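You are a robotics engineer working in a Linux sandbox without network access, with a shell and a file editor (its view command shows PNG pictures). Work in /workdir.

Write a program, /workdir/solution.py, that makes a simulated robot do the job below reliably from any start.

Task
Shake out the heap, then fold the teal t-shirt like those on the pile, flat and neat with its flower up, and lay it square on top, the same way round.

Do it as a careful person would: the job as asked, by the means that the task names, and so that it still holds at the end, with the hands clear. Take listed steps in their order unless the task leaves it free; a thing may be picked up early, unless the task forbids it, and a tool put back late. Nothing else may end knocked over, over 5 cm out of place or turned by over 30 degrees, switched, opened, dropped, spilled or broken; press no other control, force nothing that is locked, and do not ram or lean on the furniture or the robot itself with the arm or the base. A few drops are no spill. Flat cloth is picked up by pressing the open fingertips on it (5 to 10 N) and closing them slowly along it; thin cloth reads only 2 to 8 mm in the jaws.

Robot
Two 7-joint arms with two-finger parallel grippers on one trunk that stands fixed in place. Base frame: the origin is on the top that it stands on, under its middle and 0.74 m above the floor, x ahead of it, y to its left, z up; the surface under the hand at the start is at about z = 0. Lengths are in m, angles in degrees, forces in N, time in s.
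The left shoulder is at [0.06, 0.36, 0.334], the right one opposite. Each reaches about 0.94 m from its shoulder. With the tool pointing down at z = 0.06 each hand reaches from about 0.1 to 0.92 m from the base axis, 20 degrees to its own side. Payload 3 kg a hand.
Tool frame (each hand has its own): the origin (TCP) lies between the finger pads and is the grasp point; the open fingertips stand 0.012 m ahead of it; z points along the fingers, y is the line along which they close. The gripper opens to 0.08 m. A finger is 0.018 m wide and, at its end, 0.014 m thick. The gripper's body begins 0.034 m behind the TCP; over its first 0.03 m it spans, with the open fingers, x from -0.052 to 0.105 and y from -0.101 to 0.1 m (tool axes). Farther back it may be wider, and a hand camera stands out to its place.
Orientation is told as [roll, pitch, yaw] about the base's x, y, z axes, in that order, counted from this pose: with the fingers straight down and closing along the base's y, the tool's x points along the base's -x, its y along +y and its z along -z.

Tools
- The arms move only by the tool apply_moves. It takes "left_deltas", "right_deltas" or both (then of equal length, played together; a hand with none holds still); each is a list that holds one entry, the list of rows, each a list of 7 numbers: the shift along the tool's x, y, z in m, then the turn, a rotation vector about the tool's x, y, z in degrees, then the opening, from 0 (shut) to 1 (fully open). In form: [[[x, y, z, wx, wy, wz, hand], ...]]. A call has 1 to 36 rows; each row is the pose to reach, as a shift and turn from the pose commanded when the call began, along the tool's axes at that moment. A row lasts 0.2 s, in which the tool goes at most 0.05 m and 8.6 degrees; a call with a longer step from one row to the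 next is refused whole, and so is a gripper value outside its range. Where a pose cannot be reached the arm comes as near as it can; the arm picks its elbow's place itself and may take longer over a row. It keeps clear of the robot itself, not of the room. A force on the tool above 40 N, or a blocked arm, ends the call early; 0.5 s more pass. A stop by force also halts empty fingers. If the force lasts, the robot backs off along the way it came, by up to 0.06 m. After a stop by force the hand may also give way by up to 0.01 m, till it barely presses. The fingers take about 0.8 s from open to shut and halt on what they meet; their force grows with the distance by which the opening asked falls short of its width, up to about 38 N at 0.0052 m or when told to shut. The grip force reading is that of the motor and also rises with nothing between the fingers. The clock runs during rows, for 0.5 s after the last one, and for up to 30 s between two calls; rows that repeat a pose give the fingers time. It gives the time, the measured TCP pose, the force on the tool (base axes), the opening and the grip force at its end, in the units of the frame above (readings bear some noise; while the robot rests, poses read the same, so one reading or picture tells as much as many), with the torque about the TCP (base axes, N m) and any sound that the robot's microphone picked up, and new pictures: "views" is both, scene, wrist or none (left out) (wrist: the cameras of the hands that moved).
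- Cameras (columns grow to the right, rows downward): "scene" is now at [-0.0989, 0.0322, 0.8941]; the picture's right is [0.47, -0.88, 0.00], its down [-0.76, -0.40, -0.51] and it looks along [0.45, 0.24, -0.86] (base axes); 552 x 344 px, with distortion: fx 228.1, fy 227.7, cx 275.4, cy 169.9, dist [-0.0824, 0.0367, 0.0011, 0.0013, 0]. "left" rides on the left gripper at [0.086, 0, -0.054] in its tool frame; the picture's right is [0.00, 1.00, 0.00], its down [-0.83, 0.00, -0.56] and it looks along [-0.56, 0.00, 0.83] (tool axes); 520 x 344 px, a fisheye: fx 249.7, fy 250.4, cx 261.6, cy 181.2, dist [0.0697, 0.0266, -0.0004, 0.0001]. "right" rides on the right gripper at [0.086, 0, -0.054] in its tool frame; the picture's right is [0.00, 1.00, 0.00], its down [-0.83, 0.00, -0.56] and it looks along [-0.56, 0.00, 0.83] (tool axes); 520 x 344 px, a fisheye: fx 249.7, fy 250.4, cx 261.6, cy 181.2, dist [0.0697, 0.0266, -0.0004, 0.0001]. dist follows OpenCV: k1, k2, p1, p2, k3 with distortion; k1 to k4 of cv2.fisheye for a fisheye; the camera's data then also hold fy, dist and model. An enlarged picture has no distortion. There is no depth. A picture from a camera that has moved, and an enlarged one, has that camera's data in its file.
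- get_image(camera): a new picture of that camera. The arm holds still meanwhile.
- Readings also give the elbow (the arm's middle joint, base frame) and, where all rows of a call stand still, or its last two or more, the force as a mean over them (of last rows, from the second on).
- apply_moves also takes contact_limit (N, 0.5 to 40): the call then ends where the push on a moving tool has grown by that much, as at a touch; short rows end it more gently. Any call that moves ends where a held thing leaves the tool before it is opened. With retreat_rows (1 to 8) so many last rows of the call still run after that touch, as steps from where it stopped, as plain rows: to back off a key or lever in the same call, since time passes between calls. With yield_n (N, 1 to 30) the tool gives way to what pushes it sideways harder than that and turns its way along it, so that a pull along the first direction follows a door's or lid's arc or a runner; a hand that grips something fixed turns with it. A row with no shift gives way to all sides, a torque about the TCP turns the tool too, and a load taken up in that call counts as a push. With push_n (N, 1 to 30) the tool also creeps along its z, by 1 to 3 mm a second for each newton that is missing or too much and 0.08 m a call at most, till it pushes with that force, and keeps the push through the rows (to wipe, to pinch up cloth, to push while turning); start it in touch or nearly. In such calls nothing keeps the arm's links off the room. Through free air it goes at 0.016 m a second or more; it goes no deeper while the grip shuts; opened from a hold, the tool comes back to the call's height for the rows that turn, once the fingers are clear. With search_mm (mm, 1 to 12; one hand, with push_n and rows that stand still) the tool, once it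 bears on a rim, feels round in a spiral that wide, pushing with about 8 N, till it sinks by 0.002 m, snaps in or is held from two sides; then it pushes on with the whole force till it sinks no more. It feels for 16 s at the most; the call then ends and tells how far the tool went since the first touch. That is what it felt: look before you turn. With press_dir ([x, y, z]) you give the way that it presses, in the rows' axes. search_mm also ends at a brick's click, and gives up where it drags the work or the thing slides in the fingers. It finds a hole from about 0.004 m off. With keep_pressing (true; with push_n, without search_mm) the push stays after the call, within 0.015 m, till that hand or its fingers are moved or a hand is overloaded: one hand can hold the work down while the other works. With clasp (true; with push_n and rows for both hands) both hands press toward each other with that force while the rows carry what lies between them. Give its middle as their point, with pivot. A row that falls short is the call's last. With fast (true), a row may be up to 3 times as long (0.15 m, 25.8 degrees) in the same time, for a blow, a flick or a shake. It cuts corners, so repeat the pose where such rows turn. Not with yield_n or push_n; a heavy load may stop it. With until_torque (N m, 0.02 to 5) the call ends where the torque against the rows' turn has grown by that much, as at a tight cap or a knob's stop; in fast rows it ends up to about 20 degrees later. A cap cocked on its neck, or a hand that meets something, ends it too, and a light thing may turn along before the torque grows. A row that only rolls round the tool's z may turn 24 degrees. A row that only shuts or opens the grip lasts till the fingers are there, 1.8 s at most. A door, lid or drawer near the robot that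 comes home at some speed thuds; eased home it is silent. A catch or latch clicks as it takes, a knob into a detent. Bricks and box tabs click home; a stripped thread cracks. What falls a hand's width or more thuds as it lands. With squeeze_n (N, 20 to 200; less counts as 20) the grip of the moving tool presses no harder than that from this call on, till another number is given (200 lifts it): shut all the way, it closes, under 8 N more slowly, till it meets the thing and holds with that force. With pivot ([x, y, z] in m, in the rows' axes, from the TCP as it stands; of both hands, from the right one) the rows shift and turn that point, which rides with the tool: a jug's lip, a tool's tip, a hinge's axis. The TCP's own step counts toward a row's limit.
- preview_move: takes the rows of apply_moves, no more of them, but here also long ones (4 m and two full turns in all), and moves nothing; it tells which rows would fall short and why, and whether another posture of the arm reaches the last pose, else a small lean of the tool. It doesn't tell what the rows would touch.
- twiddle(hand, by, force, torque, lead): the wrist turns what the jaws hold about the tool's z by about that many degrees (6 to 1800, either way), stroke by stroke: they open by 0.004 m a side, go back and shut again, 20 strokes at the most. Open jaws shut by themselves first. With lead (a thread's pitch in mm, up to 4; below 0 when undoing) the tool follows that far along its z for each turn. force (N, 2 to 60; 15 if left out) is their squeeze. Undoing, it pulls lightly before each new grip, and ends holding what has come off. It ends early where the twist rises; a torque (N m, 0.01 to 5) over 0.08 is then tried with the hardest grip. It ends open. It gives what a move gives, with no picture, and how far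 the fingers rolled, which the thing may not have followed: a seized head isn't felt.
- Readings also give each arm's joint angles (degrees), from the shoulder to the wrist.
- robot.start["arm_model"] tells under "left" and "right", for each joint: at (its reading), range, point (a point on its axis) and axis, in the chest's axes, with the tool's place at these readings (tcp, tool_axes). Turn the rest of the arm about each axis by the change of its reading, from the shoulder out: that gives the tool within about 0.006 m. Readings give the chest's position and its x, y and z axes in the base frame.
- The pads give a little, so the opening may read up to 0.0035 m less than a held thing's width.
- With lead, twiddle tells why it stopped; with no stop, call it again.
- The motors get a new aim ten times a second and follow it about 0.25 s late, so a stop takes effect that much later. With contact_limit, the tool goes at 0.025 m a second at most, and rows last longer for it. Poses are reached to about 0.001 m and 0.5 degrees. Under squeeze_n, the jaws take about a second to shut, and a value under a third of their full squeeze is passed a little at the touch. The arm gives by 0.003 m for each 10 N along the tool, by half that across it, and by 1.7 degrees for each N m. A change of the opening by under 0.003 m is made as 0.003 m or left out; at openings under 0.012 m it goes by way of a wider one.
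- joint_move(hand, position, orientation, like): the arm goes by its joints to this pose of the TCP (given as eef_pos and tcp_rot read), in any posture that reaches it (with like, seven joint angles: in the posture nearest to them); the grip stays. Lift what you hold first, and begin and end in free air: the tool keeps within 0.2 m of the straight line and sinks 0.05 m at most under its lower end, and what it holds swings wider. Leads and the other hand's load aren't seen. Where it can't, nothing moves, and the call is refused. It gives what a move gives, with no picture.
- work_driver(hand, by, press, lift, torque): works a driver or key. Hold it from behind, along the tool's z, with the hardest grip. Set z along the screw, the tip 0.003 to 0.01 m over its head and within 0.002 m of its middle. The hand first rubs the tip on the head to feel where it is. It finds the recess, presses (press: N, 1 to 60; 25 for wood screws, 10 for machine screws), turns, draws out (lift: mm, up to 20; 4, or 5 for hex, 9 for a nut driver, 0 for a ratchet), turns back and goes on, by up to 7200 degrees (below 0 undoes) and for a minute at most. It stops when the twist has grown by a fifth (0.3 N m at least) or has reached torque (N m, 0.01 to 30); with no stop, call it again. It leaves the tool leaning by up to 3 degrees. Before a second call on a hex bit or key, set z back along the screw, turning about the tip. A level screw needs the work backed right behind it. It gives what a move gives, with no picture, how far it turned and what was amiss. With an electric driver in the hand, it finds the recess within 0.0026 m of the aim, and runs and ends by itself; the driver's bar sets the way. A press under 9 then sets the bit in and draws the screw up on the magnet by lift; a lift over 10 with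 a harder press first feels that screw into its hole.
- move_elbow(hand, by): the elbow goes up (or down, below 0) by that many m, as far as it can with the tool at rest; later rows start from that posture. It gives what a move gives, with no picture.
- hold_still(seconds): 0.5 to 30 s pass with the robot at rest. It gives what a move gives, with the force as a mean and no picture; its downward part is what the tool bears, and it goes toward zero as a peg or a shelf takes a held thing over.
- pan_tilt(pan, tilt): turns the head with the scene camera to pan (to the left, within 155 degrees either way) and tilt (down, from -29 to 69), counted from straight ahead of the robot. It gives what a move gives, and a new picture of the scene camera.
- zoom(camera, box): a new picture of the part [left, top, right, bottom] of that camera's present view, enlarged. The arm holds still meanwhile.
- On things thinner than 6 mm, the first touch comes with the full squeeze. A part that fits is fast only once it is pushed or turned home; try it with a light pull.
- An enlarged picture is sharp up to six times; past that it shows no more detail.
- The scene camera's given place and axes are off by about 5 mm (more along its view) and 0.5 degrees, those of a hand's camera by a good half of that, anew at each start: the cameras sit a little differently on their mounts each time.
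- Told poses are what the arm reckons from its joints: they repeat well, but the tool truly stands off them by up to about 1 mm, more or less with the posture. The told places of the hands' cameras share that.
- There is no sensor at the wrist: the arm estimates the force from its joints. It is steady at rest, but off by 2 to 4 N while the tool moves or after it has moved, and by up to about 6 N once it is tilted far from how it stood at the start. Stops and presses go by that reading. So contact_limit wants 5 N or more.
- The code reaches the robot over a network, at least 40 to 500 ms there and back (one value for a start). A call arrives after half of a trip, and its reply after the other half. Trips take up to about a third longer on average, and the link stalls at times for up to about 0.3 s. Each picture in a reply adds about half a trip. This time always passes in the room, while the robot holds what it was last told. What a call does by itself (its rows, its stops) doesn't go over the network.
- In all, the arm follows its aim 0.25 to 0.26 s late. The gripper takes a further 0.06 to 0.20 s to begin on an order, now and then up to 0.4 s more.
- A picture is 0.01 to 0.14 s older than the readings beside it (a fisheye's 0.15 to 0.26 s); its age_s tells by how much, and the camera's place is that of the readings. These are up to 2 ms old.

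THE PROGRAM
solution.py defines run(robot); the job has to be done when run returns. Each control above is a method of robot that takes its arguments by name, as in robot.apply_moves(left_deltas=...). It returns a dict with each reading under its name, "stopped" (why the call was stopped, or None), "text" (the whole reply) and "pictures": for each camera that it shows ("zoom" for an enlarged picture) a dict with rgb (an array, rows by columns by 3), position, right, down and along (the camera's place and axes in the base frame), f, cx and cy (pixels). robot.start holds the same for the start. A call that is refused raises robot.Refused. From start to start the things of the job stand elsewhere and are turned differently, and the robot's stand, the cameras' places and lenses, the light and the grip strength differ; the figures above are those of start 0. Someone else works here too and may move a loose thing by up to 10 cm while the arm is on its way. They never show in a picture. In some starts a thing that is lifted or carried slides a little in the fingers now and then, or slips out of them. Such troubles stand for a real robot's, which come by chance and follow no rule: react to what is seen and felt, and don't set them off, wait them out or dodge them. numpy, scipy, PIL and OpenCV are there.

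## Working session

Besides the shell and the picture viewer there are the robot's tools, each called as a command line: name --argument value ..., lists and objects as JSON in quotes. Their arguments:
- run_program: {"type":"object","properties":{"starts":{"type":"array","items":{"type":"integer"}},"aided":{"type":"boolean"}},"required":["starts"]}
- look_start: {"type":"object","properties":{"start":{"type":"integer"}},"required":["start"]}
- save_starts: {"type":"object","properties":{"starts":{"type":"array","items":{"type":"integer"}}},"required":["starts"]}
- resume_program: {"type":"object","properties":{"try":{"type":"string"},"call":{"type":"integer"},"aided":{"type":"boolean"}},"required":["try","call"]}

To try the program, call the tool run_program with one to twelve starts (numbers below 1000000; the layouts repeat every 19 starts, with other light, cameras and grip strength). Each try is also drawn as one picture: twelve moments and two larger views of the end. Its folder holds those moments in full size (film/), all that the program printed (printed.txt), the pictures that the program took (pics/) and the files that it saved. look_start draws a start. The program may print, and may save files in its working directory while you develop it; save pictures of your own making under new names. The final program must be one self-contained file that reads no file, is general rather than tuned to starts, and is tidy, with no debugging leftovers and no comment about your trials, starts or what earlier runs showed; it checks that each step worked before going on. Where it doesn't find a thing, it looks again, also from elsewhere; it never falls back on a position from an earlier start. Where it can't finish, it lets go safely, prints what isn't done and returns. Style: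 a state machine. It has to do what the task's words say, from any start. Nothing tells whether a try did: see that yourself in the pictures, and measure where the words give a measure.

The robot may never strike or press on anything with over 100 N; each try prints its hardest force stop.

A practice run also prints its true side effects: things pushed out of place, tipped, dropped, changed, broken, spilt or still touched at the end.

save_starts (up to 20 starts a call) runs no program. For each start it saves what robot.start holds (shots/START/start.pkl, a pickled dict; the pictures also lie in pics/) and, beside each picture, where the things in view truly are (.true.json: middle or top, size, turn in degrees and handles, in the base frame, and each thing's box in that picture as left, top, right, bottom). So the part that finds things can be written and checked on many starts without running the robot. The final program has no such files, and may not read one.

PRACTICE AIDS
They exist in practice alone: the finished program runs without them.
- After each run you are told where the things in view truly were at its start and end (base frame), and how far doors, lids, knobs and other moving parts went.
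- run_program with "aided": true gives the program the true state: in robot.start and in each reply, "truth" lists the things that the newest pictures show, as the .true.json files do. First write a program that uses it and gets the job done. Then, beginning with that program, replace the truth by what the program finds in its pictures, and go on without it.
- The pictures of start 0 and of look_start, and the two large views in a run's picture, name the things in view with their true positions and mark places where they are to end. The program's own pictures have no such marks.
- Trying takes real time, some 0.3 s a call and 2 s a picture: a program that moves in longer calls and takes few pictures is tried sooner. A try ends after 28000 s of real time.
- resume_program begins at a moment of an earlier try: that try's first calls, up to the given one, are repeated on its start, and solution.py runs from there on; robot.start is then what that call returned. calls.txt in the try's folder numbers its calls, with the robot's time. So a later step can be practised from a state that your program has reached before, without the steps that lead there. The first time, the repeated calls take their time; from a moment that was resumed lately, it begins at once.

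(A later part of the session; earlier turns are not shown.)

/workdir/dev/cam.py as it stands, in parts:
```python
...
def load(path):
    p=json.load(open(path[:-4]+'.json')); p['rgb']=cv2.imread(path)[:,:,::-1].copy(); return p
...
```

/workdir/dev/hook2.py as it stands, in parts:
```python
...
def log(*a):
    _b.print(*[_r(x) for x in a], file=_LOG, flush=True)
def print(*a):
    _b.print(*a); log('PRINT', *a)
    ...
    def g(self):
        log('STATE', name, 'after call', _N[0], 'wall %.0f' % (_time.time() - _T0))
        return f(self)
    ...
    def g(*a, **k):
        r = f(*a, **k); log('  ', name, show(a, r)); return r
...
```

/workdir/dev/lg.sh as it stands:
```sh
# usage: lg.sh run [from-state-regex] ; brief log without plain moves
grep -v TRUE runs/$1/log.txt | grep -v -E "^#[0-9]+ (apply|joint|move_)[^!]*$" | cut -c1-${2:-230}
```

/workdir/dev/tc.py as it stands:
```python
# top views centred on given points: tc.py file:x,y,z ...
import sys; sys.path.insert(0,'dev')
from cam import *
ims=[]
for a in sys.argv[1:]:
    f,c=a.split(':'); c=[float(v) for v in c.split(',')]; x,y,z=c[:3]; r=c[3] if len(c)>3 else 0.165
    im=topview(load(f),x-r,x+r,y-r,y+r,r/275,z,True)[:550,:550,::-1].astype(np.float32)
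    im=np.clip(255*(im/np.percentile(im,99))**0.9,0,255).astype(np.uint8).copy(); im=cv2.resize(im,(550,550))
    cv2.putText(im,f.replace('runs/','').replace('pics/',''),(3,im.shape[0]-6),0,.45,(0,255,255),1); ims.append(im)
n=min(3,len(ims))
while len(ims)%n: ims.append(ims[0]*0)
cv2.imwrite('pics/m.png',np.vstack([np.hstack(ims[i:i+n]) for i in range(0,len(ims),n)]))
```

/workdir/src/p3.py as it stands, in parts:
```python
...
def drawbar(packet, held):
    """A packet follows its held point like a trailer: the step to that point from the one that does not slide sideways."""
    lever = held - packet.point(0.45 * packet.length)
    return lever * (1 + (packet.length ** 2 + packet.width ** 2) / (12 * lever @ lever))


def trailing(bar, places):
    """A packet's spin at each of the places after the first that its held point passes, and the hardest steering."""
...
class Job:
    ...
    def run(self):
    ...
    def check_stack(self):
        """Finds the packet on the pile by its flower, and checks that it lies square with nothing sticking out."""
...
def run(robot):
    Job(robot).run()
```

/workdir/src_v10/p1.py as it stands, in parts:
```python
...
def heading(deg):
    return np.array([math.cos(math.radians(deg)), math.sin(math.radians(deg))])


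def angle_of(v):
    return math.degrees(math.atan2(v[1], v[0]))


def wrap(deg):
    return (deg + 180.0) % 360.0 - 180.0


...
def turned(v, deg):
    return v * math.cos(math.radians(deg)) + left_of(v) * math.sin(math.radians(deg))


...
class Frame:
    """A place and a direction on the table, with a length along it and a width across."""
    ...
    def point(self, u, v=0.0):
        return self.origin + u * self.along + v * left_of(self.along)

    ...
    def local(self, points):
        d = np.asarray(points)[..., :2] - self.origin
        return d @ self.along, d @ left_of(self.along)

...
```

```bash
cd /workdir; cat dev/td.py | head -60; for s in 84 93 86 87 90 94 98; do echo "== $s"; sh dev/lg.sh 044_start$s 330 | awk '/STATE check_packet/{p=1} p' | grep -v -E "table_edges|let_go|pinch" | head -32; done
```

```text
# tow data: release point against the true box afterwards
import sys,re,ast,json,numpy as np,math
for run in sys.argv[1:]:
    L=open(run+'/log.txt').read().split('\n'); st=''; rel=None
    for i,l in enumerate(L):
        if l.startswith('STATE'): st=l.split()[1]
        if st in('tow','nudge') and l.startswith('   draw'): dr=l.split(None,2); tr=ast.literal_eval(dr[2]); ear=int(dr[1])
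        if st in('tow','nudge') and l.startswith('   let_go'): rel=(st,ast.literal_eval(l.split('let_go',1)[1].strip()))
        if rel and st=='check_stack' and 'TRUE' in l and 'corners' in l:
            T=json.loads(l.split('TRUE',1)[1]); C=np.array(T['corners'])[:,:2]; P=[m for m in L[i:i+3] if 'PILE [[' in m] or [m for m in L[:i] if 'PILE [[' in m][-1:]; S=[m for m in L[i:i+6] if 'STACK' in m]
            if not P: print(run,'no pile'); rel=None; continue
            pc,py=max(ast.literal_eval(P[0].split('PILE')[1].strip()),key=lambda t:t[0][2]); a=math.radians(py+90); R=np.array([[math.cos(a),math.sin(a)],[-math.sin(a),math.cos(a)]])
            loc=(C-pc[:2])@R.T; loc=loc[np.argsort(np.arctan2(loc[:,1],loc[:,0]))]; (h,v),=rel[1].items(); hl=R@(np.array(v[0][:2])-pc[:2])
            ideal=np.array([[-1,-1],[1,-1],[1,1],[-1,1]])*[0.1145,0.0945]; d=(loc-ideal)*1000
            print(run[5:],rel[0],h[0],'tilt %2.0f'%math.degrees(math.acos(-v[2][2])),'pile %3.0f'%(py+90),'held',np.round(hl*1000),'FR RR RL FL',np.round(d).astype(int).tolist(),'top %.3f'%T['top_z'],'neck',np.round(1000*R@(np.array(T['neck'][:2])-pc[:2])) if 'neck' in T else '',S and S[0].split('misfit')[1]); rel=None
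== 84
STATE check_packet after call 99 wall 1815
   as_folded Frame([0.332, 0.023] -6deg 0.241x0.181) [0.431, 0.004] 31.473 0.039
   flowers [[[0.431, 0.004], -8, 0.95]]
   PILE [[[0.181, 0.567, 0.031], -86.0], [[0.193, 0.573, 0.01], -89.0]]
   as_folded Frame([0.066, 0.563] 4deg 0.223x0.184) [0.135, 0.569] 44.066 0.038
   as_folded Frame([0.066, 0.563] 4deg 0.223x0.184) [0.135, 0.569] 44.066 0.038
STATE tow after call 105 wall 1830
   draw 1 [[[0.362, 0.135], -8], [[0.365, 0.182], -17], [[0.368, 0.233], -24], [[0.367, 0.287], -28], [[0.36, 0.342], -31], [[0.345, 0.397], -30], [[0.321, 0.449], -27], [[0.287, 0.498], -22], [[0.243, 0.543], -15], [[0.191, 0.582], -8], [[0.132, 0.615], 0], [[0.079, 0.639], 6]]
STATE check_stack after call 112 wall 2023
   PILE [[[0.181, 0.567, 0.031], -86.0], [[0.193, 0.573, 0.01], -89.0]]
   flowers [[[0.155, 0.566], -2, 0.96]]
   STACK Frame([0.06, 0.574] 0deg 0.241x0.181) goal Frame([0.062, 0.563] 4deg 0.241x0.181) misfit 0.011
   STACK Frame([0.06, 0.574] 0deg 0.241x0.181) goal Frame([0.062, 0.563] 4deg 0.241x0.181) misfit 0.011
PRINT The shirt lies folded on the pile.
== 93
STATE check_packet after call 101 wall 2019
   as_folded Frame([0.318, 0.012] -4deg 0.241x0.191) [0.418, 0.0] 40.744 0.04
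   flowers [[[0.418, 0.0], -7, 0.94]]
   PILE [[[0.16, 0.569, 0.031], -98.0], [[0.17, 0.565, 0.01], -100.0]]
   as_folded Frame([0.05, 0.586] -7deg 0.221x0.183) [0.117, 0.579] 46.955 0.037
   as_folded Frame([0.05, 0.586] -7deg 0.221x0.183) [0.117, 0.579] 46.955 0.037
STATE tow after call 107 wall 2032
   draw 1 [[[0.342, 0.129], -5], [[0.339, 0.17], -11], [[0.339, 0.216], -17], [[0.338, 0.264], -23], [[0.334, 0.315], -26], [[0.324, 0.369], -27], [[0.308, 0.424], -26], [[0.283, 0.481], -24], [[0.249, 0.538], -20], [[0.206, 0.594], -15], [[0.159, 0.646], -9], [[0.115, 0.688], -5]]
STATE check_stack after call 114 wall 2216
   PILE [[[0.16, 0.569, 0.031], -98.0], [[0.17, 0.565, 0.01], -100.0]]
   flowers [[[0.186, 0.617], -5, 0.97]]
   STACK Frame([0.091, 0.625] -2deg 0.241x0.191) goal Frame([0.045, 0.587] -7deg 0.241x0.191) misfit 0.062
   goal Frame([0.045, 0.587] -7deg 0.241x0.191) packet Frame([0.091, 0.625] -2deg 0.241x0.191) spin 4.4 misfit 0.062 pulls [[-1, [[0.057, 0.511], -2.97]]]
STATE nudge after call 118 wall 2223
   goal Frame([0.045, 0.587] -7deg 0.241x0.191) packet Frame([0.091, 0.625] -2deg 0.241x0.191) spin 4.4 misfit 0.062 pulls [[-1, [[0.057, 0.511], -2.97]]]
   draw -1 [[[0.098, 0.536], -1], [[0.084, 0.527], -2], [[0.07, 0.519], -2], [[0.057, 0.511], -3]]
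STATE check_stack after call 125 wall 2347
   PILE [[[0.16, 0.569, 0.031], -98.0], [[0.17, 0.565, 0.01], -100.0]]
   flowers [[[0.128, 0.57], -9, 0.92]]
   STACK Frame([0.034, 0.586] -6deg 0.241x0.191) goal Frame([0.045, 0.587] -7deg 0.241x0.191) misfit 0.012
   STACK Frame([0.034, 0.586] -6deg 0.241x0.191) goal Frame([0.045, 0.587] -7deg 0.241x0.191) misfit 0.012
PRINT The shirt lies folded on the pile.
== 86
STATE check_packet after call 121 wall 2392
   PILE [[[0.223, 0.153, 0.031], -111.0], [[0.233, 0.157, 0.01], -114.0]]
   as_folded Frame([0.428, -0.194] 5deg 0.237x0.202) [0.522, -0.188] 43.666 0.042
   flowers [[[0.521, -0.188], 8, 0.97]]
   PILE [[[0.223, 0.153, 0.031], -111.0], [[0.233, 0.157, 0.01], -114.0]]
   as_folded Frame([0.117, 0.193] -20deg 0.224x0.184) [0.181, 0.169] 52.092 0.038
   as_folded Frame([0.117, 0.193] -20deg 0.224x0.184) [0.181, 0.169] 52.092 0.038
STATE tow after call 127 wall 2412
   draw 1 [[[0.394, -0.103], 9], [[0.35, -0.094], 14], [[0.317, -0.08], 15], [[0.291, -0.06], 13], [[0.271, -0.035], 10], [[0.254, -0.004], 5], [[0.24, 0.033], -1], [[0.227, 0.075], -7], [[0.213, 0.121], -12], [[0.199, 0.17], -17], [[0.185, 0.22], -20], [[0.172, 0.262], -23]]
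STATE check_stack after call 134 wall 2537
   PILE [[[0.223, 0.153, 0.031], -111.0], [[0.233, 0.157, 0.01], -114.0]]
   flowers [[[0.169, 0.162], 36, 0.99]]
   STACK Frame([0.102, 0.221] -39deg 0.237x0.202) goal Frame([0.116, 0.193] -20deg 0.237x0.202) misfit 0.068
   goal Frame([0.116, 0.193] -20deg 0.237x0.202) packet Frame([0.102, 0.221] -39deg 0.237x0.202) spin -18.9 misfit 0.068 pulls []
   STACK Frame([0.102, 0.221] -39deg 0.237x0.202) goal Frame([0.116, 0.193] -20deg 0.237x0.202) misfit 0.068
PRINT check_stack: the packet does not lie smooth and square on the pile
STATE recover after call 137 wall 2547
   PILE [[[0.223, 0.153, 0.031], -111.0], [[0.233, 0.157, 0.01], -114.0]]
   as_folded None [0.163, 0.163] 53.572 0.053
   PILE [[[0.223, 0.153, 0.031], -111.0], [[0.233, 0.157, 0.01], -114.0]]
   as_folded None [0.165, 0.163] 51.737 0.051
STATE grab after call 144 wall 2570
   PILE [[[0.223, 0.153, 0.031], -111.0], [[0.233, 0.157, 0.01], -114.0]]
   PILE [[[0.223, 0.153, 0.031], -111.0], [[0.233, 0.157, 0.01], -114.0]]
PRINT grab: the shirt lies out of reach
STATE recover after call 153 wall 2595
   PILE [[[0.223, 0.153, 0.031], -111.0], [[0.233, 0.157, 0.01], -114.0]]
   as_folded None [0.163, 0.163] 53.576 0.053
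   PILE [[[0.223, 0.153, 0.031], -111.0], [[0.233, 0.157, 0.01], -114.0]]
   as_folded None [0.164, 0.163] 51.283 0.051
STATE grab after call 160 wall 2620
   PILE [[[0.223, 0.153, 0.031], -111.0], [[0.233, 0.157, 0.01], -114.0]]
== 87
STATE check_packet after call 106 wall 1963
   PILE [[[0.248, 0.52, 0.031], -97.0], [[0.258, 0.516, 0.01], -99.0]]
   as_folded Frame([0.412, 0.021] -7deg 0.225x0.178) [0.501, 0.012] 47.076 0.036
   flowers [[[0.501, 0.012], -7, 0.96]]
   PILE [[[0.248, 0.52, 0.031], -97.0], [[0.258, 0.516, 0.01], -99.0]]
   as_folded Frame([0.137, 0.533] -6deg 0.223x0.184) [0.204, 0.526] 47.775 0.037
   as_folded Frame([0.137, 0.533] -6deg 0.223x0.184) [0.204, 0.526] 47.775 0.037
STATE tow after call 112 wall 1977
   draw 1 [[[0.427, 0.157], -7], [[0.413, 0.212], -12], [[0.403, 0.256], -15], [[0.393, 0.295], -17], [[0.382, 0.33], -18], [[0.368, 0.364], -17], [[0.349, 0.399], -16], [[0.324, 0.436], -13], [[0.292, 0.476], -10], [[0.254, 0.519], -6], [[0.212, 0.564], -3], [[0.175, 0.603], -1]]
STATE check_stack after call 119 wall 2117
   PILE [[[0.248, 0.52, 0.031], -97.0], [[0.258, 0.516, 0.01], -99.0]]
   flowers [[[0.216, 0.518], -16, 0.98]]
   STACK Frame([0.135, 0.54] -17deg 0.225x0.178) goal Frame([0.141, 0.533] -6deg 0.225x0.178) misfit 0.036
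   goal Frame([0.141, 0.533] -6deg 0.225x0.178) packet Frame([0.135, 0.54] -17deg 0.225x0.178) spin -10.7 misfit 0.036 pulls []
   STACK Frame([0.135, 0.54] -17deg 0.225x0.178) goal Frame([0.141, 0.533] -6deg 0.225x0.178) misfit 0.036
PRINT check_stack: the packet does not lie smooth and square on the pile
STATE recover after call 122 wall 2124
   PILE [[[0.248, 0.52, 0.031], -97.0], [[0.258, 0.516, 0.01], -99.0]]
   as_folded Frame([0.118, 0.543] -14deg 0.259x0.228) [0.213, 0.517] 54.917 0.049
   as_folded Frame([0.118, 0.543] -14deg 0.259x0.228) [0.213, 0.517] 54.917 0.049
STATE grab after call 126 wall 2133
   PILE [[[0.248, 0.52, 0.031], -97.0], [[0.258, 0.516, 0.01], -99.0]]
   PILE [[[0.248, 0.52, 0.031], -97.0], [[0.258, 0.516, 0.01], -99.0]]
   PILE [[[0.248, 0.52, 0.031], -97.0], [[0.258, 0.516, 0.01], -99.0]]
STATE hang after call 140 wall 2242
DEV STOP
PRINT The shirt lies folded on the pile.
== 90
STATE check_packet after call 211 wall 3320
   PILE [[[0.238, 0.146, 0.031], -91.0], [[0.248, 0.148, 0.01], -94.0]]
   as_folded Frame([0.385, -0.174] 2deg 0.224x0.183) [0.472, -0.177] 38.301 0.037
   flowers [[[0.472, -0.177], 1, 0.97]]
   PILE [[[0.238, 0.146, 0.031], -91.0], [[0.248, 0.148, 0.01], -94.0]]
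   as_folded Frame([0.124, 0.149] -1deg 0.224x0.185) [0.192, 0.151] 42.309 0.038
   as_folded Frame([0.124, 0.149] -1deg 0.224x0.185) [0.192, 0.151] 42.309 0.038
STATE tow after call 217 wall 3334
   draw 1 [[[0.387, -0.051], -2], [[0.363, -0.015], -4], [[0.341, 0.016], -4], [[0.321, 0.043], -4], [[0.301, 0.067], -4], [[0.282, 0.09], -4], [[0.263, 0.113], -4], [[0.243, 0.136], -3], [[0.222, 0.159], -3], [[0.201, 0.184], -3], [[0.18, 0.208], -3], [[0.163, 0.228], -3]]
STATE check_stack after call 224 wall 3437
   PILE [[[0.238, 0.146, 0.031], -91.0], [[0.248, 0.148, 0.01], -94.0]]
   flowers [[[0.197, 0.147], -13, 0.95]]
   STACK Frame([0.119, 0.17] -12deg 0.224x0.183) goal Frame([0.13, 0.149] -1deg 0.224x0.183) misfit 0.033
   goal Frame([0.13, 0.149] -1deg 0.224x0.183) packet Frame([0.119, 0.17] -12deg 0.224x0.183) spin -11.1 misfit 0.033 pulls []
   STACK Frame([0.119, 0.17] -12deg 0.224x0.183) goal Frame([0.13, 0.149] -1deg 0.224x0.183) misfit 0.033
PRINT check_stack: the packet does not lie smooth and square on the pile
STATE recover after call 227 wall 3445
   PILE [[[0.238, 0.146, 0.031], -91.0], [[0.248, 0.148, 0.01], -94.0]]
   as_folded Frame([0.105, 0.171] -12deg 0.252x0.221) [0.193, 0.147] 44.722 0.048
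   as_folded Frame([0.105, 0.171] -12deg 0.252x0.221) [0.193, 0.147] 44.722 0.048
STATE grab after call 231 wall 3454
   PILE [[[0.238, 0.146, 0.031], -91.0], [[0.248, 0.148, 0.01], -94.0]]
   PILE [[[0.238, 0.146, 0.031], -91.0], [[0.248, 0.148, 0.01], -94.0]]
   PILE [[[0.238, 0.146, 0.031], -91.0], [[0.248, 0.148, 0.01], -94.0]]
STATE hang after call 246 wall 3589
   PILE [[[0.238, 0.146, 0.031], -91.0], [[0.248, 0.148, 0.01], -94.0]]
DEV STOP
PRINT The shirt lies folded on the pile.
== 94
STATE check_packet after call 100 wall 2062
   PILE [[[0.251, 0.513, 0.031], -107.0], [[0.26, 0.514, 0.01], -109.0]]
   as_folded Frame([0.401, -0.008] 1deg 0.232x0.186) [0.495, -0.007] 39.733 0.038
   flowers [[[0.495, -0.007], 2, 0.96]]
   PILE [[[0.251, 0.513, 0.031], -107.0], [[0.26, 0.514, 0.01], -109.0]]
   as_folded Frame([0.142, 0.546] -16deg 0.221x0.183) [0.207, 0.528] 36.395 0.037
   as_folded Frame([0.142, 0.546] -16deg 0.221x0.183) [0.207, 0.528] 36.395 0.037
STATE tow after call 106 wall 2075
   draw 1 [[[0.41, 0.103], -3], [[0.393, 0.141], -6], [[0.377, 0.184], -11], [[0.36, 0.231], -14], [[0.344, 0.28], -17], [[0.326, 0.331], -20], [[0.306, 0.383], -21], [[0.285, 0.435], -21], [[0.262, 0.486], -21], [[0.238, 0.534], -20], [[0.213, 0.578], -19], [[0.192, 0.613], -18]]
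STATE check_stack after call 113 wall 2222
   PILE [[[0.251, 0.513, 0.031], -107.0], [[0.26, 0.514, 0.01], -109.0]]
   flowers [[[0.207, 0.52], -30, 0.95]]
   STACK Frame([0.132, 0.568] -31deg 0.232x0.186) goal Frame([0.142, 0.547] -16deg 0.232x0.186) misfit 0.046
   goal Frame([0.142, 0.547] -16deg 0.232x0.186) packet Frame([0.132, 0.568] -31deg 0.232x0.186) spin -14.7 misfit 0.046 pulls []
   STACK Frame([0.132, 0.568] -31deg 0.232x0.186) goal Frame([0.142, 0.547] -16deg 0.232x0.186) misfit 0.046
PRINT check_stack: the packet does not lie smooth and square on the pile
STATE recover after call 116 wall 2228
   PILE [[[0.251, 0.513, 0.031], -107.0], [[0.26, 0.514, 0.01], -109.0]]
   as_folded Frame([0.117, 0.567] -26deg 0.258x0.233) [0.203, 0.52] 42.738 0.05
   as_folded Frame([0.117, 0.567] -26deg 0.258x0.233) [0.203, 0.52] 42.738 0.05
STATE grab after call 120 wall 2235
   PILE [[[0.251, 0.513, 0.031], -107.0], [[0.26, 0.514, 0.01], -109.0]]
   PILE [[[0.251, 0.513, 0.031], -107.0], [[0.26, 0.514, 0.01], -109.0]]
   PILE [[[0.251, 0.513, 0.031], -107.0], [[0.26, 0.514, 0.01], -109.0]]
STATE hang after call 134 wall 2405
DEV STOP
PRINT The shirt lies folded on the pile.
== 98
STATE check_packet after call 230 wall 3213
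   as_folded Frame([0.388, 0.013] -5deg 0.218x0.186) [0.462, -0.002] 41.339 0.035
   flowers [[[0.462, -0.002], -8, 0.97]]
   PILE [[[0.182, 0.556, 0.031], -100.0], [[0.192, 0.553, 0.01], -102.0]]
   as_folded Frame([0.073, 0.576] -9deg 0.219x0.180) [0.14, 0.565] 42.621 0.036
   as_folded Frame([0.073, 0.576] -9deg 0.219x0.180) [0.14, 0.565] 42.621 0.036
STATE tow after call 236 wall 3225
   draw 1 [[[0.407, 0.158], -10], [[0.394, 0.216], -15], [[0.38, 0.262], -17], [[0.364, 0.3], -17], [[0.346, 0.334], -16], [[0.323, 0.367], -14], [[0.297, 0.403], -11], [[0.265, 0.443], -9], [[0.23, 0.489], -7], [[0.191, 0.54], -6], [[0.151, 0.595], -5], [[0.116, 0.643], -5]]
STATE check_stack after call 243 wall 3322
   PILE [[[0.182, 0.556, 0.031], -100.0], [[0.192, 0.553, 0.01], -102.0]]
   flowers [[[0.133, 0.557], -24, 0.97]]
   STACK Frame([0.071, 0.591] -21deg 0.218x0.186) goal Frame([0.078, 0.576] -9deg 0.218x0.186) misfit 0.033
   goal Frame([0.078, 0.576] -9deg 0.218x0.186) packet Frame([0.071, 0.591] -21deg 0.218x0.186) spin -12.1 misfit 0.033 pulls []
   STACK Frame([0.071, 0.591] -21deg 0.218x0.186) goal Frame([0.078, 0.576] -9deg 0.218x0.186) misfit 0.033
PRINT check_stack: the packet does not lie smooth and square on the pile
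STATE recover after call 246 wall 3327
   PILE [[[0.182, 0.556, 0.031], -100.0], [[0.192, 0.553, 0.01], -102.0]]
   as_folded Frame([0.057, 0.586] -18deg 0.240x0.224) [0.128, 0.557] 46.469 0.045
   as_folded Frame([0.057, 0.586] -18deg 0.240x0.224) [0.128, 0.557] 46.469 0.045
STATE grab after call 250 wall 3334
   PILE [[[0.182, 0.556, 0.031], -100.0], [[0.192, 0.553, 0.01], -102.0]]
   PILE [[[0.182, 0.556, 0.031], -100.0], [[0.192, 0.553, 0.01], -102.0]]
STATE hang after call 264 wall 3450
DEV STOP
PRINT The shirt lies folded on the pile.
```

```bash
cd /workdir; python3 dev/td.py runs/03* runs/04* 2>&1 | cut -c1-220; for r in 042_start70 042_start72 042_start74 041_start59 041_start62; do echo == $r; grep -E "draw |STACK|^   goal" runs/$r/log.txt | cut -c1-300; done; grep -n "def ear" -A3 runs/042_start70/solution.py runs/041_start59/solution.py runs/033_start50/solution.py | grep return; ls runs | tail -40 | tr '\n' ' '
```

```text
runs/031_start40 no pile
runs/031_start47 no pile
033_start50 tow l tilt 48 pile   9 held [-84.  77.] FR RR RL FL [[12, 11], [-4, 19], [-21, 13], [14, 6]] top 0.076 neck [108.  21.] []
033_start53 tow l tilt 46 pile -33 held [-75.  26.] FR RR RL FL [[75, -6], [14, 22], [-17, -7], [32, -37]] top 0.089 neck [103.  12.] []
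034_start53 tow l tilt 17 pile -31 held [-43. 157.] FR RR RL FL [[281, 167], [15, 324], [-115, -78], [43, 70]] top 0.089 neck [150. 147.] []
034_start53 nudge l tilt 31 pile -30 held [-97. -71.] FR RR RL FL [[-4, 17], [-53, 12], [-47, 11], [-17, 3]] top 0.087 neck [71. 11.] []
035_start42 tow l tilt 31 pile  -5 held [-38. 114.] FR RR RL FL [[101, 44], [61, 95], [8, 74], [57, 19]] top 0.073 neck [152.  78.] []
035_start42 nudge l tilt 46 pile  -5 held [-91. -81.] FR RR RL FL [[10, -7], [-25, 0], [-34, -5], [-6, -28]] top 0.078 neck [91. -6.] []
036_start47 tow l tilt 51 pile -20 held [-73.  58.] FR RR RL FL [[-6, -10], [-36, -39], [-12, -52], [11, -24]] top 0.082 neck [ 99. -47.] []
037_start47 tow l tilt 51 pile -16 held [-85.  85.] FR RR RL FL [[-16, 16], [-42, -15], [-25, -23], [2, 5]] top 0.084 neck [ 89. -23.] []
038_start47 tow l tilt 47 pile -16 held [-80.  83.] FR RR RL FL [[5, 7], [-21, 2], [-23, -13], [3, -4]] top 0.083 neck [98. -7.]  0.009
039_start42 tow l tilt 19 pile -10 held [-66. 107.] FR RR RL FL [[65, 39], [46, 92], [-17, 59], [30, 20]] top 0.073 neck [131.  69.]  0.09
039_start42 nudge l tilt 46 pile -10 held [-102.  -77.] FR RR RL FL [[-13, 3], [-36, 13], [-53, 1], [-23, -19]] top 0.078 neck [75. -2.]  0.036
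039_start42 nudge l tilt 31 pile -10 held [35. 81.] FR RR RL FL [[-3, 3], [-29, 24], [-43, 13], [-12, -15]] top 0.084 neck [86. 10.]  0.022
039_start42 nudge l tilt 46 pile -10 held [ 36. -81.] FR RR RL FL [[-4, 1], [-42, 0], [-44, -2], [-10, -24]] top 0.083 neck [ 86. -15.]  0.017
040_start53 tow l tilt 17 pile -31 held [-27. 153.] FR RR RL FL [[140, 97], [78, 152], [32, 128], [65, 58]] top 0.089 neck [175. 139.]  0.165
040_start53 nudge l tilt 48 pile -31 held [-79. -82.] FR RR RL FL [[24, -1], [-32, -6], [-32, 2], [-7, -24]] top 0.085 neck [92. -6.]  0.017
041_start59 tow l tilt 46 pile   6 held [-71.  56.] FR RR RL FL [[23, -18], [-26, -24], [-29, -30], [13, -38]] top 0.087 neck [ 94. -16.]  0.027
041_start62 tow l tilt 31 pile  15 held [-80.  75.] FR RR RL FL [[10, -26], [-20, -29], [-14, -46], [18, -26]] top 0.096 neck [ 95. -28.]  0.034
042_start70 tow l tilt 22 pile  -5 held [-84.  78.] FR RR RL FL [[-8, 10], [-19, -3], [-14, -23], [10, -8]] top 0.076 neck [102. -22.]  0.025
042_start72 tow l tilt 17 pile -31 held [-19. 138.] FR RR RL FL [[105, 84], [78, 124], [52, 99], [72, 47]] top 0.072 neck [178. 105.]  0.131
042_start72 nudge l tilt 31 pile -31 held [-84. -89.] FR RR RL FL [[18, 4], [-13, 5], [-19, 10], [-2, -15]] top 0.080 neck [109.  -2.]  0.005
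042_start74 tow l tilt 18 pile  -8 held [-60. 109.] FR RR RL FL [[45, 37], [18, 42], [12, 18], [47, 39]] top 0.079 neck [123.  36.]  0.041
042_start74 nudge l tilt 46 pile  -8 held [-72. -79.] FR RR RL FL [[26, -4], [-11, 9], [-20, 10], [4, -7]] top 0.076 neck [108.   5.]  0.008
044_start84 tow l tilt 24 pile   4 held [-97.  79.] FR RR RL FL [[-13, 19], [-17, -3], [-10, -14], [1, -4]] top 0.076 neck [111. -21.]  0.011
044_start86 tow l tilt 42 pile -21 held [-87.  83.] FR RR RL FL [[-42, 20], [-75, -44], [-16, -66], [8, 6]] top 0.077 neck [ 83. -45.]  0.068
044_start87 tow l tilt 31 pile  -7 held [-83.  73.] FR RR RL FL [[-17, 9], [-32, -18], [-2, -43], [20, -9]] top 0.078 neck [ 93. -43.]  0.036
044_start90 tow l tilt 44 pile  -1 held [-76.  81.] FR RR RL FL [[-18, 29], [-43, -19], [-17, -32], [26, 9]] top 0.080 neck [ 87. -25.]  0.033
044_start93 tow l tilt 31 pile  -8 held [-61. 112.] FR RR RL FL [[49, 48], [35, 73], [10, 34], [36, 34]] top 0.081 neck [124.  49.]  0.062
044_start93 nudge l tilt 46 pile  -8 held [-94. -72.] FR RR RL FL [[6, 6], [-20, 11], [-21, -4], [-11, 0]] top 0.082 neck [102.  -7.]  0.012
044_start94 tow l tilt 30 pile -17 held [-86.  78.] FR RR RL FL [[-31, 12], [-48, -25], [-11, -54], [13, -6]] top 0.077 neck [ 88. -45.]  0.046
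044_start98 tow l tilt 36 pile -10 held [-80.  74.] FR RR RL FL [[-11, 12], [-55, -27], [-24, -41], [23, -6]] top 0.081 neck [ 83. -46.]  0.033
== 042_start70
   draw 1 [[[0.423, 0.125], -6], [[0.415, 0.164], -11], [[0.406, 0.205], -15], [[0.394, 0.248], -18], [[0.377, 0.293], -19], [[0.355, 0.341], -19], [[0.326, 0.391], -17], [[0.29, 0.443], -15], [[0.248, 0.497], -12], [[0.2, 0.551], -8], [[0.15, 0.604], -5], [[0.106, 0.647], -3]]
   STACK Frame([0.073, 0.582] -13deg 0.222x0.185) goal Frame([0.079, 0.572] -5deg 0.222x0.185) misfit 0.025
   goal Frame([0.079, 0.572] -5deg 0.222x0.185) packet Frame([0.073, 0.582] -13deg 0.222x0.185) spin -8.6 misfit 0.025 pulls []
   STACK Frame([0.073, 0.582] -13deg 0.222x0.185) goal Frame([0.079, 0.572] -5deg 0.222x0.185) misfit 0.025
== 042_start72
   draw 1 [[[0.351, 0.117], -7], [[0.334, 0.17], -13], [[0.315, 0.23], -18], [[0.295, 0.293], -21], [[0.274, 0.359], -24], [[0.253, 0.423], -25], [[0.232, 0.485], -26], [[0.213, 0.543], -27], [[0.196, 0.595], -27], [[0.182, 0.639], -28], [[0.17, 0.676], -28], [[0.161, 0.701], -28]]
   STACK Frame([0.121, 0.643] -16deg 0.229x0.186) goal Frame([0.009, 0.627] -31deg 0.229x0.186) misfit 0.131
   goal Frame([0.009, 0.627] -31deg 0.229x0.186) packet Frame([0.121, 0.643] -16deg 0.229x0.186) spin 14.4 misfit 0.131 pulls [[-1, [[-0.011, 0.54], -10.624]]]
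   goal Frame([0.009, 0.627] -31deg 0.229x0.186) packet Frame([0.121, 0.643] -16deg 0.229x0.186) spin 14.4 misfit 0.131 pulls [[-1, [[-0.011, 0.54], -10.624]]]
   draw -1 [[[0.089, 0.556], -3], [[0.056, 0.55], -6], [[0.023, 0.545], -9], [[-0.011, 0.54], -11]]
   STACK Frame([0.007, 0.623] -28deg 0.229x0.186) goal Frame([0.009, 0.627] -31deg 0.229x0.186) misfit 0.005
   STACK Frame([0.007, 0.623] -28deg 0.229x0.186) goal Frame([0.009, 0.627] -31deg 0.229x0.186) misfit 0.005
== 042_start74
   draw 1 [[[0.348, 0.199], -10], [[0.345, 0.259], -16], [[0.342, 0.308], -20], [[0.337, 0.35], -22], [[0.328, 0.388], -22], [[0.314, 0.425], -20], [[0.295, 0.463], -18], [[0.268, 0.503], -14], [[0.235, 0.547], -10], [[0.196, 0.594], -6], [[0.154, 0.643], -2], [[0.116, 0.685], 0]]
   STACK Frame([0.084, 0.62] -8deg 0.227x0.192) goal Frame([0.052, 0.583] -7deg 0.227x0.192) misfit 0.041
   goal Frame([0.052, 0.583] -7deg 0.227x0.192) packet Frame([0.084, 0.62] -8deg 0.227x0.192) spin -1.1 misfit 0.041 pulls [[-1, [[0.078, 0.501], 2.256]]]
   goal Frame([0.052, 0.583] -7deg 0.227x0.192) packet Frame([0.084, 0.62] -8deg 0.227x0.192) spin -1.1 misfit 0.041 pulls [[-1, [[0.078, 0.501], 2.256]]]
   draw -1 [[[0.099, 0.527], 1], [[0.092, 0.518], 1], [[0.085, 0.51], 2], [[0.078, 0.501], 2]]
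   STACK Frame([0.049, 0.575] -5deg 0.227x0.192) goal Frame([0.052, 0.583] -7deg 0.227x0.192) misfit 0.008
   STACK Frame([0.049, 0.575] -5deg 0.227x0.192) goal Frame([0.052, 0.583] -7deg 0.227x0.192) misfit 0.008
== 041_start59
   draw 1 [[[0.392, 0.096], -13], [[0.377, 0.162], -25], [[0.374, 0.225], -36], [[0.376, 0.284], -44], [[0.377, 0.339], -50], [[0.375, 0.389], -52], [[0.363, 0.434], -51], [[0.341, 0.473], -47], [[0.307, 0.506], -39], [[0.26, 0.533], -29], [[0.204, 0.553], -18], [[0.15, 0.567], -9]]
   STACK Frame([0.122, 0.484] 13deg 0.210x0.178) goal Frame([0.13, 0.512] 6deg 0.210x0.178) misfit 0.027
   goal Frame([0.13, 0.512] 6deg 0.210x0.178) packet Frame([0.122, 0.484] 13deg 0.210x0.178) spin 7.1 misfit 0.027 pulls []
   STACK Frame([0.122, 0.484] 13deg 0.210x0.178) goal Frame([0.13, 0.512] 6deg 0.210x0.178) misfit 0.027
== 041_start62
   draw 1 [[[0.369, 0.088], -14], [[0.361, 0.164], -27], [[0.364, 0.238], -39], [[0.374, 0.309], -48], [[0.383, 0.373], -53], [[0.386, 0.431], -55], [[0.379, 0.482], -54], [[0.36, 0.524], -49], [[0.327, 0.557], -41], [[0.279, 0.581], -29], [[0.22, 0.597], -16], [[0.162, 0.604], -4]]
   STACK Frame([0.159, 0.506] 12deg 0.208x0.194) goal Frame([0.161, 0.527] 16deg 0.208x0.194) misfit 0.034
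   goal Frame([0.161, 0.527] 16deg 0.208x0.194) packet Frame([0.159, 0.506] 12deg 0.208x0.194) spin -3.6 misfit 0.034 pulls []
   STACK Frame([0.159, 0.506] 12deg 0.208x0.194) goal Frame([0.161, 0.527] 16deg 0.208x0.194) misfit 0.034
runs/042_start70/solution.py-1508-        return packet.point(*self.ears[side] + [0.02, -0.011 * side]), turned(packet.along, -45 * side)
runs/041_start59/solution.py-1482-        return packet.point(*self.ears[side]) + 0.028 * bite, bite
033_start45 033_start50 033_start53 034_start53 035_start42 036_start47 037_start47 038_start47 039_start42 040_start53 041_start57 041_start59 041_start62 041_start63 041_start64 041_start65 042_start66 042_start67 042_start68 042_start69 042_start70 042_start72 042_start74 042_start76 042_start77 042_start78 042_start81 042_start83 044_start84 044_start85 044_start86 044_start87 044_start88 044_start90 044_start91 044_start92 044_start93 044_start94 044_start96 044_start98 
```

```bash
cd /workdir; python3 - <<'E'
import glob,json,subprocess,re,ast
args=[]
for n in (84,93,86,87,90,94,98):
    d=f'runs/044_start{n}'; L=open(d+'/log.txt').read()
    pc=max(ast.literal_eval(re.findall(r'PILE (.*)',L)[0]),key=lambda t:t[0][2])[0]
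    fs=[f for f in sorted(glob.glob(d+'/pics/*.png')) if 'scene' not in f and 'zoom' not in f]
    good=[]
    for f in fs[6:]:
        j=json.load(open(f[:-4]+'.json'))
        if 0.41<j['position'][2]<0.435 : good.append(f)
    print(n,[g[-14:] for g in good])
    args.append(f'{good[0] if n not in (93,) else good[-1]}:{pc[0]},{pc[1]},0.055')
print(' '.join(args))
subprocess.run(['python3','dev/tc.py']+args)
E
```

```text
84 ['s/141_left.png']
93 ['s/144_left.png', 's/157_left.png']
86 ['s/041_left.png', 's/043_left.png', '/169_right.png']
87 ['s/027_left.png', 's/028_left.png', '/038_right.png', '/040_right.png', 's/151_left.png']
90 ['/268_right.png']
94 ['s/144_left.png']
98 ['/036_right.png', '/037_right.png', 's/137_left.png', 's/138_left.png', 's/285_left.png']
runs/044_start84/pics/141_left.png:0.181,0.567,0.055 runs/044_start93/pics/157_left.png:0.16,0.569,0.055 runs/044_start86/pics/041_left.png:0.223,0.153,0.055 runs/044_start87/pics/027_left.png:0.248,0.52,0.055 runs/044_start90/pics/268_right.png:0.238,0.146,0.055 runs/044_start94/pics/144_left.png:0.251,0.513,0.055 runs/044_start98/pics/036_right.png:0.182,0.556,0.055/workdir/dev/tc.py:8: RuntimeWarning: divide by zero encountered in divide
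  im=np.clip(255*(im/np.percentile(im,99))**0.9,0,255).astype(np.uint8).copy(); im=cv2.resize(im,(550,550))
/workdir/dev/tc.py:8: RuntimeWarning: invalid value encountered in divide
  im=np.clip(255*(im/np.percentile(im,99))**0.9,0,255).astype(np.uint8).copy(); im=cv2.resize(im,(550,550))
/workdir/dev/tc.py:8: RuntimeWarning: invalid value encountered in cast
  im=np.clip(255*(im/np.percentile(im,99))**0.9,0,255).astype(np.uint8).copy(); im=cv2.resize(im,(550,550))
```

View /workdir/pics/m.png

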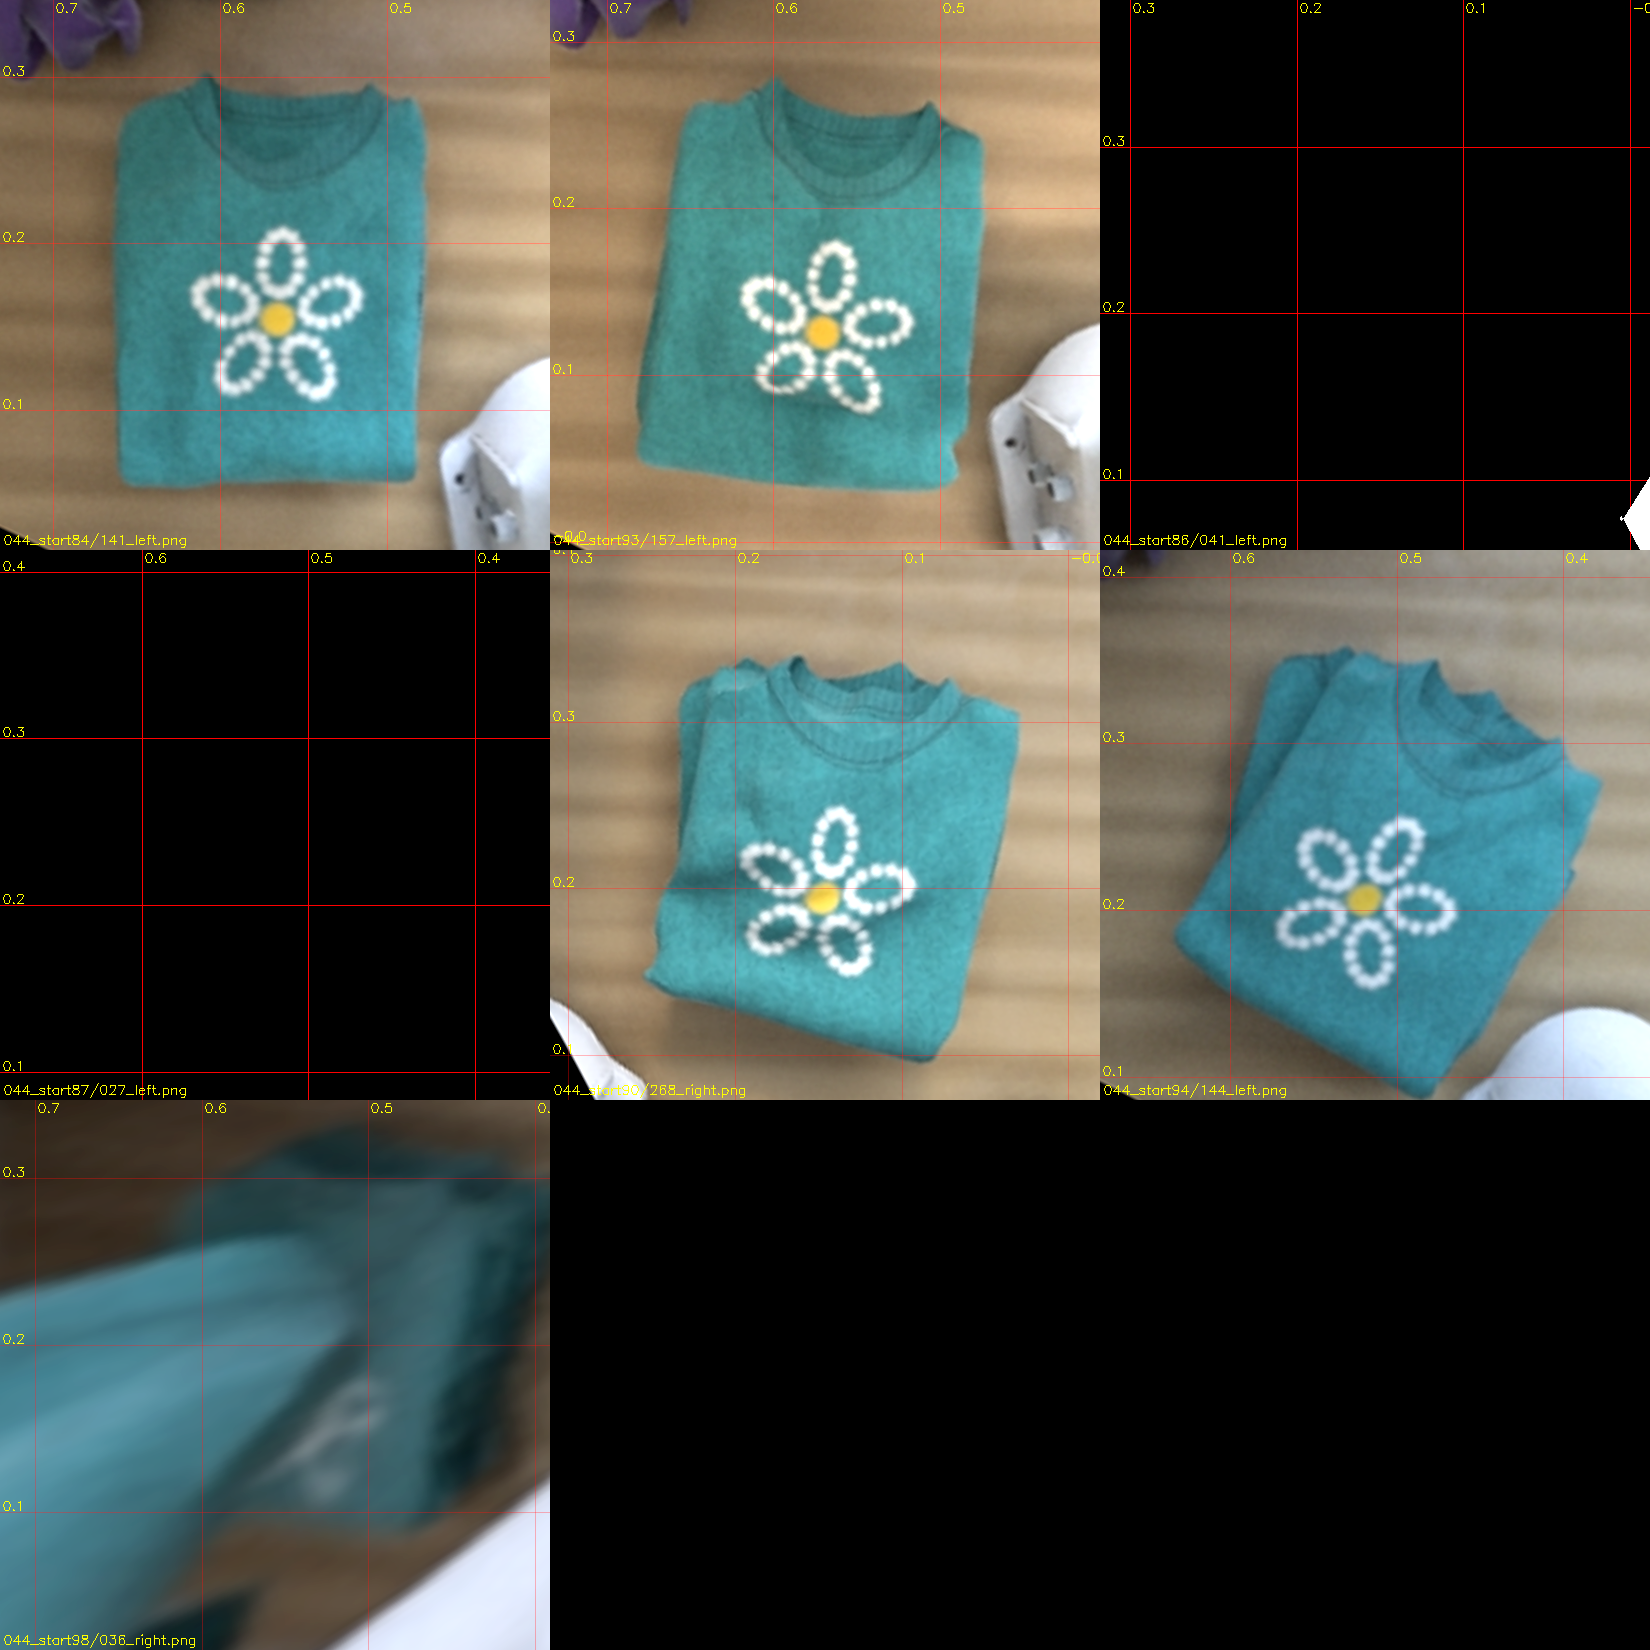

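```bash
cd /workdir; cat > dev/ft.py <<'E'
exec(open('src/p1.py').read()+open('src/p2.py').read()+open('src/p3.py').read())
import glob,re,ast,json
FR=r'Frame\(\[([-\d.]+), ([-\d.]+)\] (-?\d+)deg ([\d.]+)x([\d.]+)\)'
def fr(m): m=[float(x) for x in m]; return Frame(np.array(m[:2]),heading(m[2]),m[3],m[4])
D=[]
for d in sorted(glob.glob('runs/0[34]*')):
    try: L=open(d+'/log.txt').read()
    except: continue
    for m in re.finditer(r'STATE tow',L):
        a,b=L[:m.start()],L[m.start():]
        a=a[a.rfind('STATE check_packet'):]
        dr=re.search(r'draw (-?1) (.*)',b); st=re.search(r'STACK '+FR+' goal '+FR,b); T=re.search(r'STATE check_stack.*?TRUE (\{[^\n]*)',b,re.S)
        f=re.findall('as_folded '+FR,a)
        if not(dr and st and f and T): continue
        packet=fr(f[0]); tr=np.array([p for p,_ in ast.literal_eval(dr.group(2))]); end,goal=fr(st.groups()[:5]),fr(st.groups()[5:])
        C=np.array(json.loads(T.group(1))['corners'])[:,:2]; ta=(angle_of(C[1]-C[0]+C[2]-C[3])-angle_of(end.along)+45)%90-45+angle_of(end.along)
        held=packet.point(0.024,packet.width/2-0.017)
        D.append((d[5:],packet,held,tr,end,goal,ta))
if __name__=='__main__':
  def pred(x,k,delta):
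    _,packet,held,tr,end,goal,ta=x
    bar=turned(drawbar(packet,held),delta)*k
    return trailing(bar,np.vstack([held,tr]))[0][-1]+angle_of(packet.along)
  for x in D:
    n,packet,held,tr,end,goal,ta=x
    print(n,'pile %3.0f'%angle_of(goal.along),'held',np.round(goal.local(tr[-1]),3),'heads rel',[round(wrap(angle_of(s)-angle_of(goal.along))) for s in np.diff(tr,axis=0)[-5:]],'pred %.0f mine %.0f true %.0f'%tuple(v-angle_of(goal.along) for v in (pred(x,1,0),angle_of(end.along),ta)))
  for name,S in (('direct',[x for x in D if x[5].local(x[3][-1])[1]<0.095]),('short',[x for x in D if x[5].local(x[3][-1])[1]>=0.095])):
    best=[]
    for k in (0.3,0.4,0.5,0.6,0.8,1.0,1.3):
        for dl in np.arange(-15,20):
            e=np.array([(angle_of(x[4].along)+x[6])/2-pred(x,k,dl) for x in S]); best.append((np.sqrt((e**2).mean()).round(1),k,dl,e.round().tolist()))
    print(name); [print('  ',b) for b in sorted(best)[:4]]
E
python3 dev/ft.py
```

```text
038_start47 pile -15 held [0.018 0.084] heads rel [133, 134, 132, 132, 131] pred 3 mine 0 true -3
039_start42 pile  -9 held [0.044 0.109] heads rel [132, 137, 140, 141, 143] pred 2 mine 13 true 16
040_start53 pile -31 held [0.085 0.153] heads rel [135, 137, 139, 139, 142] pred 2 mine 22 true 19
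041_start59 pile   6 held [0.026 0.053] heads rel [113, 130, 144, 154, 159] pred 2 mine 7 true 2
041_start62 pile  16 held [0.022 0.074] heads rel [98, 119, 137, 149, 157] pred -4 mine -4 true -3
042_start70 pile  -5 held [0.02  0.077] heads rel [130, 133, 137, 138, 141] pred 0 mine -8 true -4
042_start72 pile -31 held [0.092 0.142] heads rel [139, 139, 139, 139, 141] pred 4 mine 15 true 13
042_start74 pile  -7 held [0.051 0.109] heads rel [131, 134, 137, 138, 139] pred -2 mine -1 true -3
044_start84 pile   4 held [0.022 0.075] heads rel [121, 130, 139, 147, 152] pred -4 mine -4 true -4
044_start86 pile -20 held [0.029 0.084] heads rel [127, 127, 126, 126, 127] pred 1 mine -19 true -20
044_start87 pile  -6 held [0.026 0.073] heads rel [130, 135, 137, 139, 139] pred -3 mine -11 true -9
044_start90 pile  -1 held [0.032 0.08 ] heads rel [132, 133, 131, 132, 131] pred -5 mine -11 true -13
044_start93 pile  -7 held [0.057 0.109] heads rel [121, 128, 135, 139, 143] pred -5 mine 5 true 2
044_start94 pile -16 held [0.03  0.077] heads rel [128, 130, 133, 136, 137] pred -4 mine -15 true -13
044_start98 pile  -9 held [0.027 0.072] heads rel [138, 136, 136, 135, 135] pred -0 mine -12 true -12
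direct
   (np.float64(3.6), 0.6, np.int64(9), [7.0, 1.0, -4.0, 0.0, 1.0, -5.0, -1.0, 2.0, -2.0, -4.0])
   (np.float64(3.6), 0.6, np.int64(10), [8.0, 2.0, -3.0, 1.0, 2.0, -4.0, 0.0, 2.0, -1.0, -3.0])
   (np.float64(3.8), 0.6, np.int64(11), [9.0, 3.0, -2.0, 2.0, 3.0, -4.0, 1.0, 3.0, -0.0, -2.0])
   (np.float64(3.9), 0.6, np.int64(8), [6.0, -0.0, -5.0, -1.0, 0.0, -6.0, -2.0, 1.0, -3.0, -5.0])
short
   (np.float64(5.4), 1.3, np.int64(-12), [3.0, 7.0, -2.0, -9.0, -1.0])
   (np.float64(5.4), 1.3, np.int64(-11), [4.0, 8.0, -1.0, -8.0, 0.0])
   (np.float64(5.5), 1.3, np.int64(-13), [2.0, 6.0, -3.0, -10.0, -2.0])
   (np.float64(5.6), 1.3, np.int64(-10), [5.0, 9.0, -0.0, -7.0, 1.0])
```

```bash
cd /workdir; ls runs/039_start42/pics | grep png | tr '\n' ' '; grep -n "def ear" -A12 runs/039_start42/solution.py; grep -E "STATE|PILE" runs/039_start42/log.txt | head -30
```

```text
137_right.png 140_left.png 152_left.png 164_left.png 175_left.png 186_left.png 1474:    def ear(self, packet, name):
1475-        """A point by which the jaws can hold the packet, and the way into it: at the fold (1, -1) or a side (2, -2)."""
1476-        place, angle = self.ears[name]
1477-        bite = turned(packet.along, angle)
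1478-        return packet.point(*place) + 0.011 * bite, bite
1479-
1480-    def misfits(self, packet):
1481-        """How far the corners of the packet are from their places, along and across the pile."""
1482-        return np.abs(np.subtract(self.goal.local(packet.corners()), self.goal.local(self.goal.corners())))
1483-
1484-    def drawing_way(self, ear, track):
1485-        """A hand and its way to pinch the packet by an ear and to draw it along a track; None if there is no room.
1486-
STATE check_packet after call 0 wall 9
   PILE [[[0.12, 0.566, 0.031], -100.0], [[0.13, 0.563, 0.01], -102.0]]
STATE tow after call 6 wall 22
STATE check_stack after call 13 wall 120
   PILE [[[0.12, 0.566, 0.031], -100.0], [[0.13, 0.563, 0.01], -102.0]]
STATE nudge after call 16 wall 126
STATE check_stack after call 23 wall 230
   PILE [[[0.12, 0.566, 0.031], -100.0], [[0.13, 0.563, 0.01], -102.0]]
STATE nudge after call 26 wall 237
STATE check_stack after call 33 wall 297
   PILE [[[0.12, 0.566, 0.031], -100.0], [[0.13, 0.563, 0.01], -102.0]]
STATE nudge after call 36 wall 303
STATE check_stack after call 43 wall 376
   PILE [[[0.12, 0.566, 0.031], -100.0], [[0.13, 0.563, 0.01], -102.0]]
```

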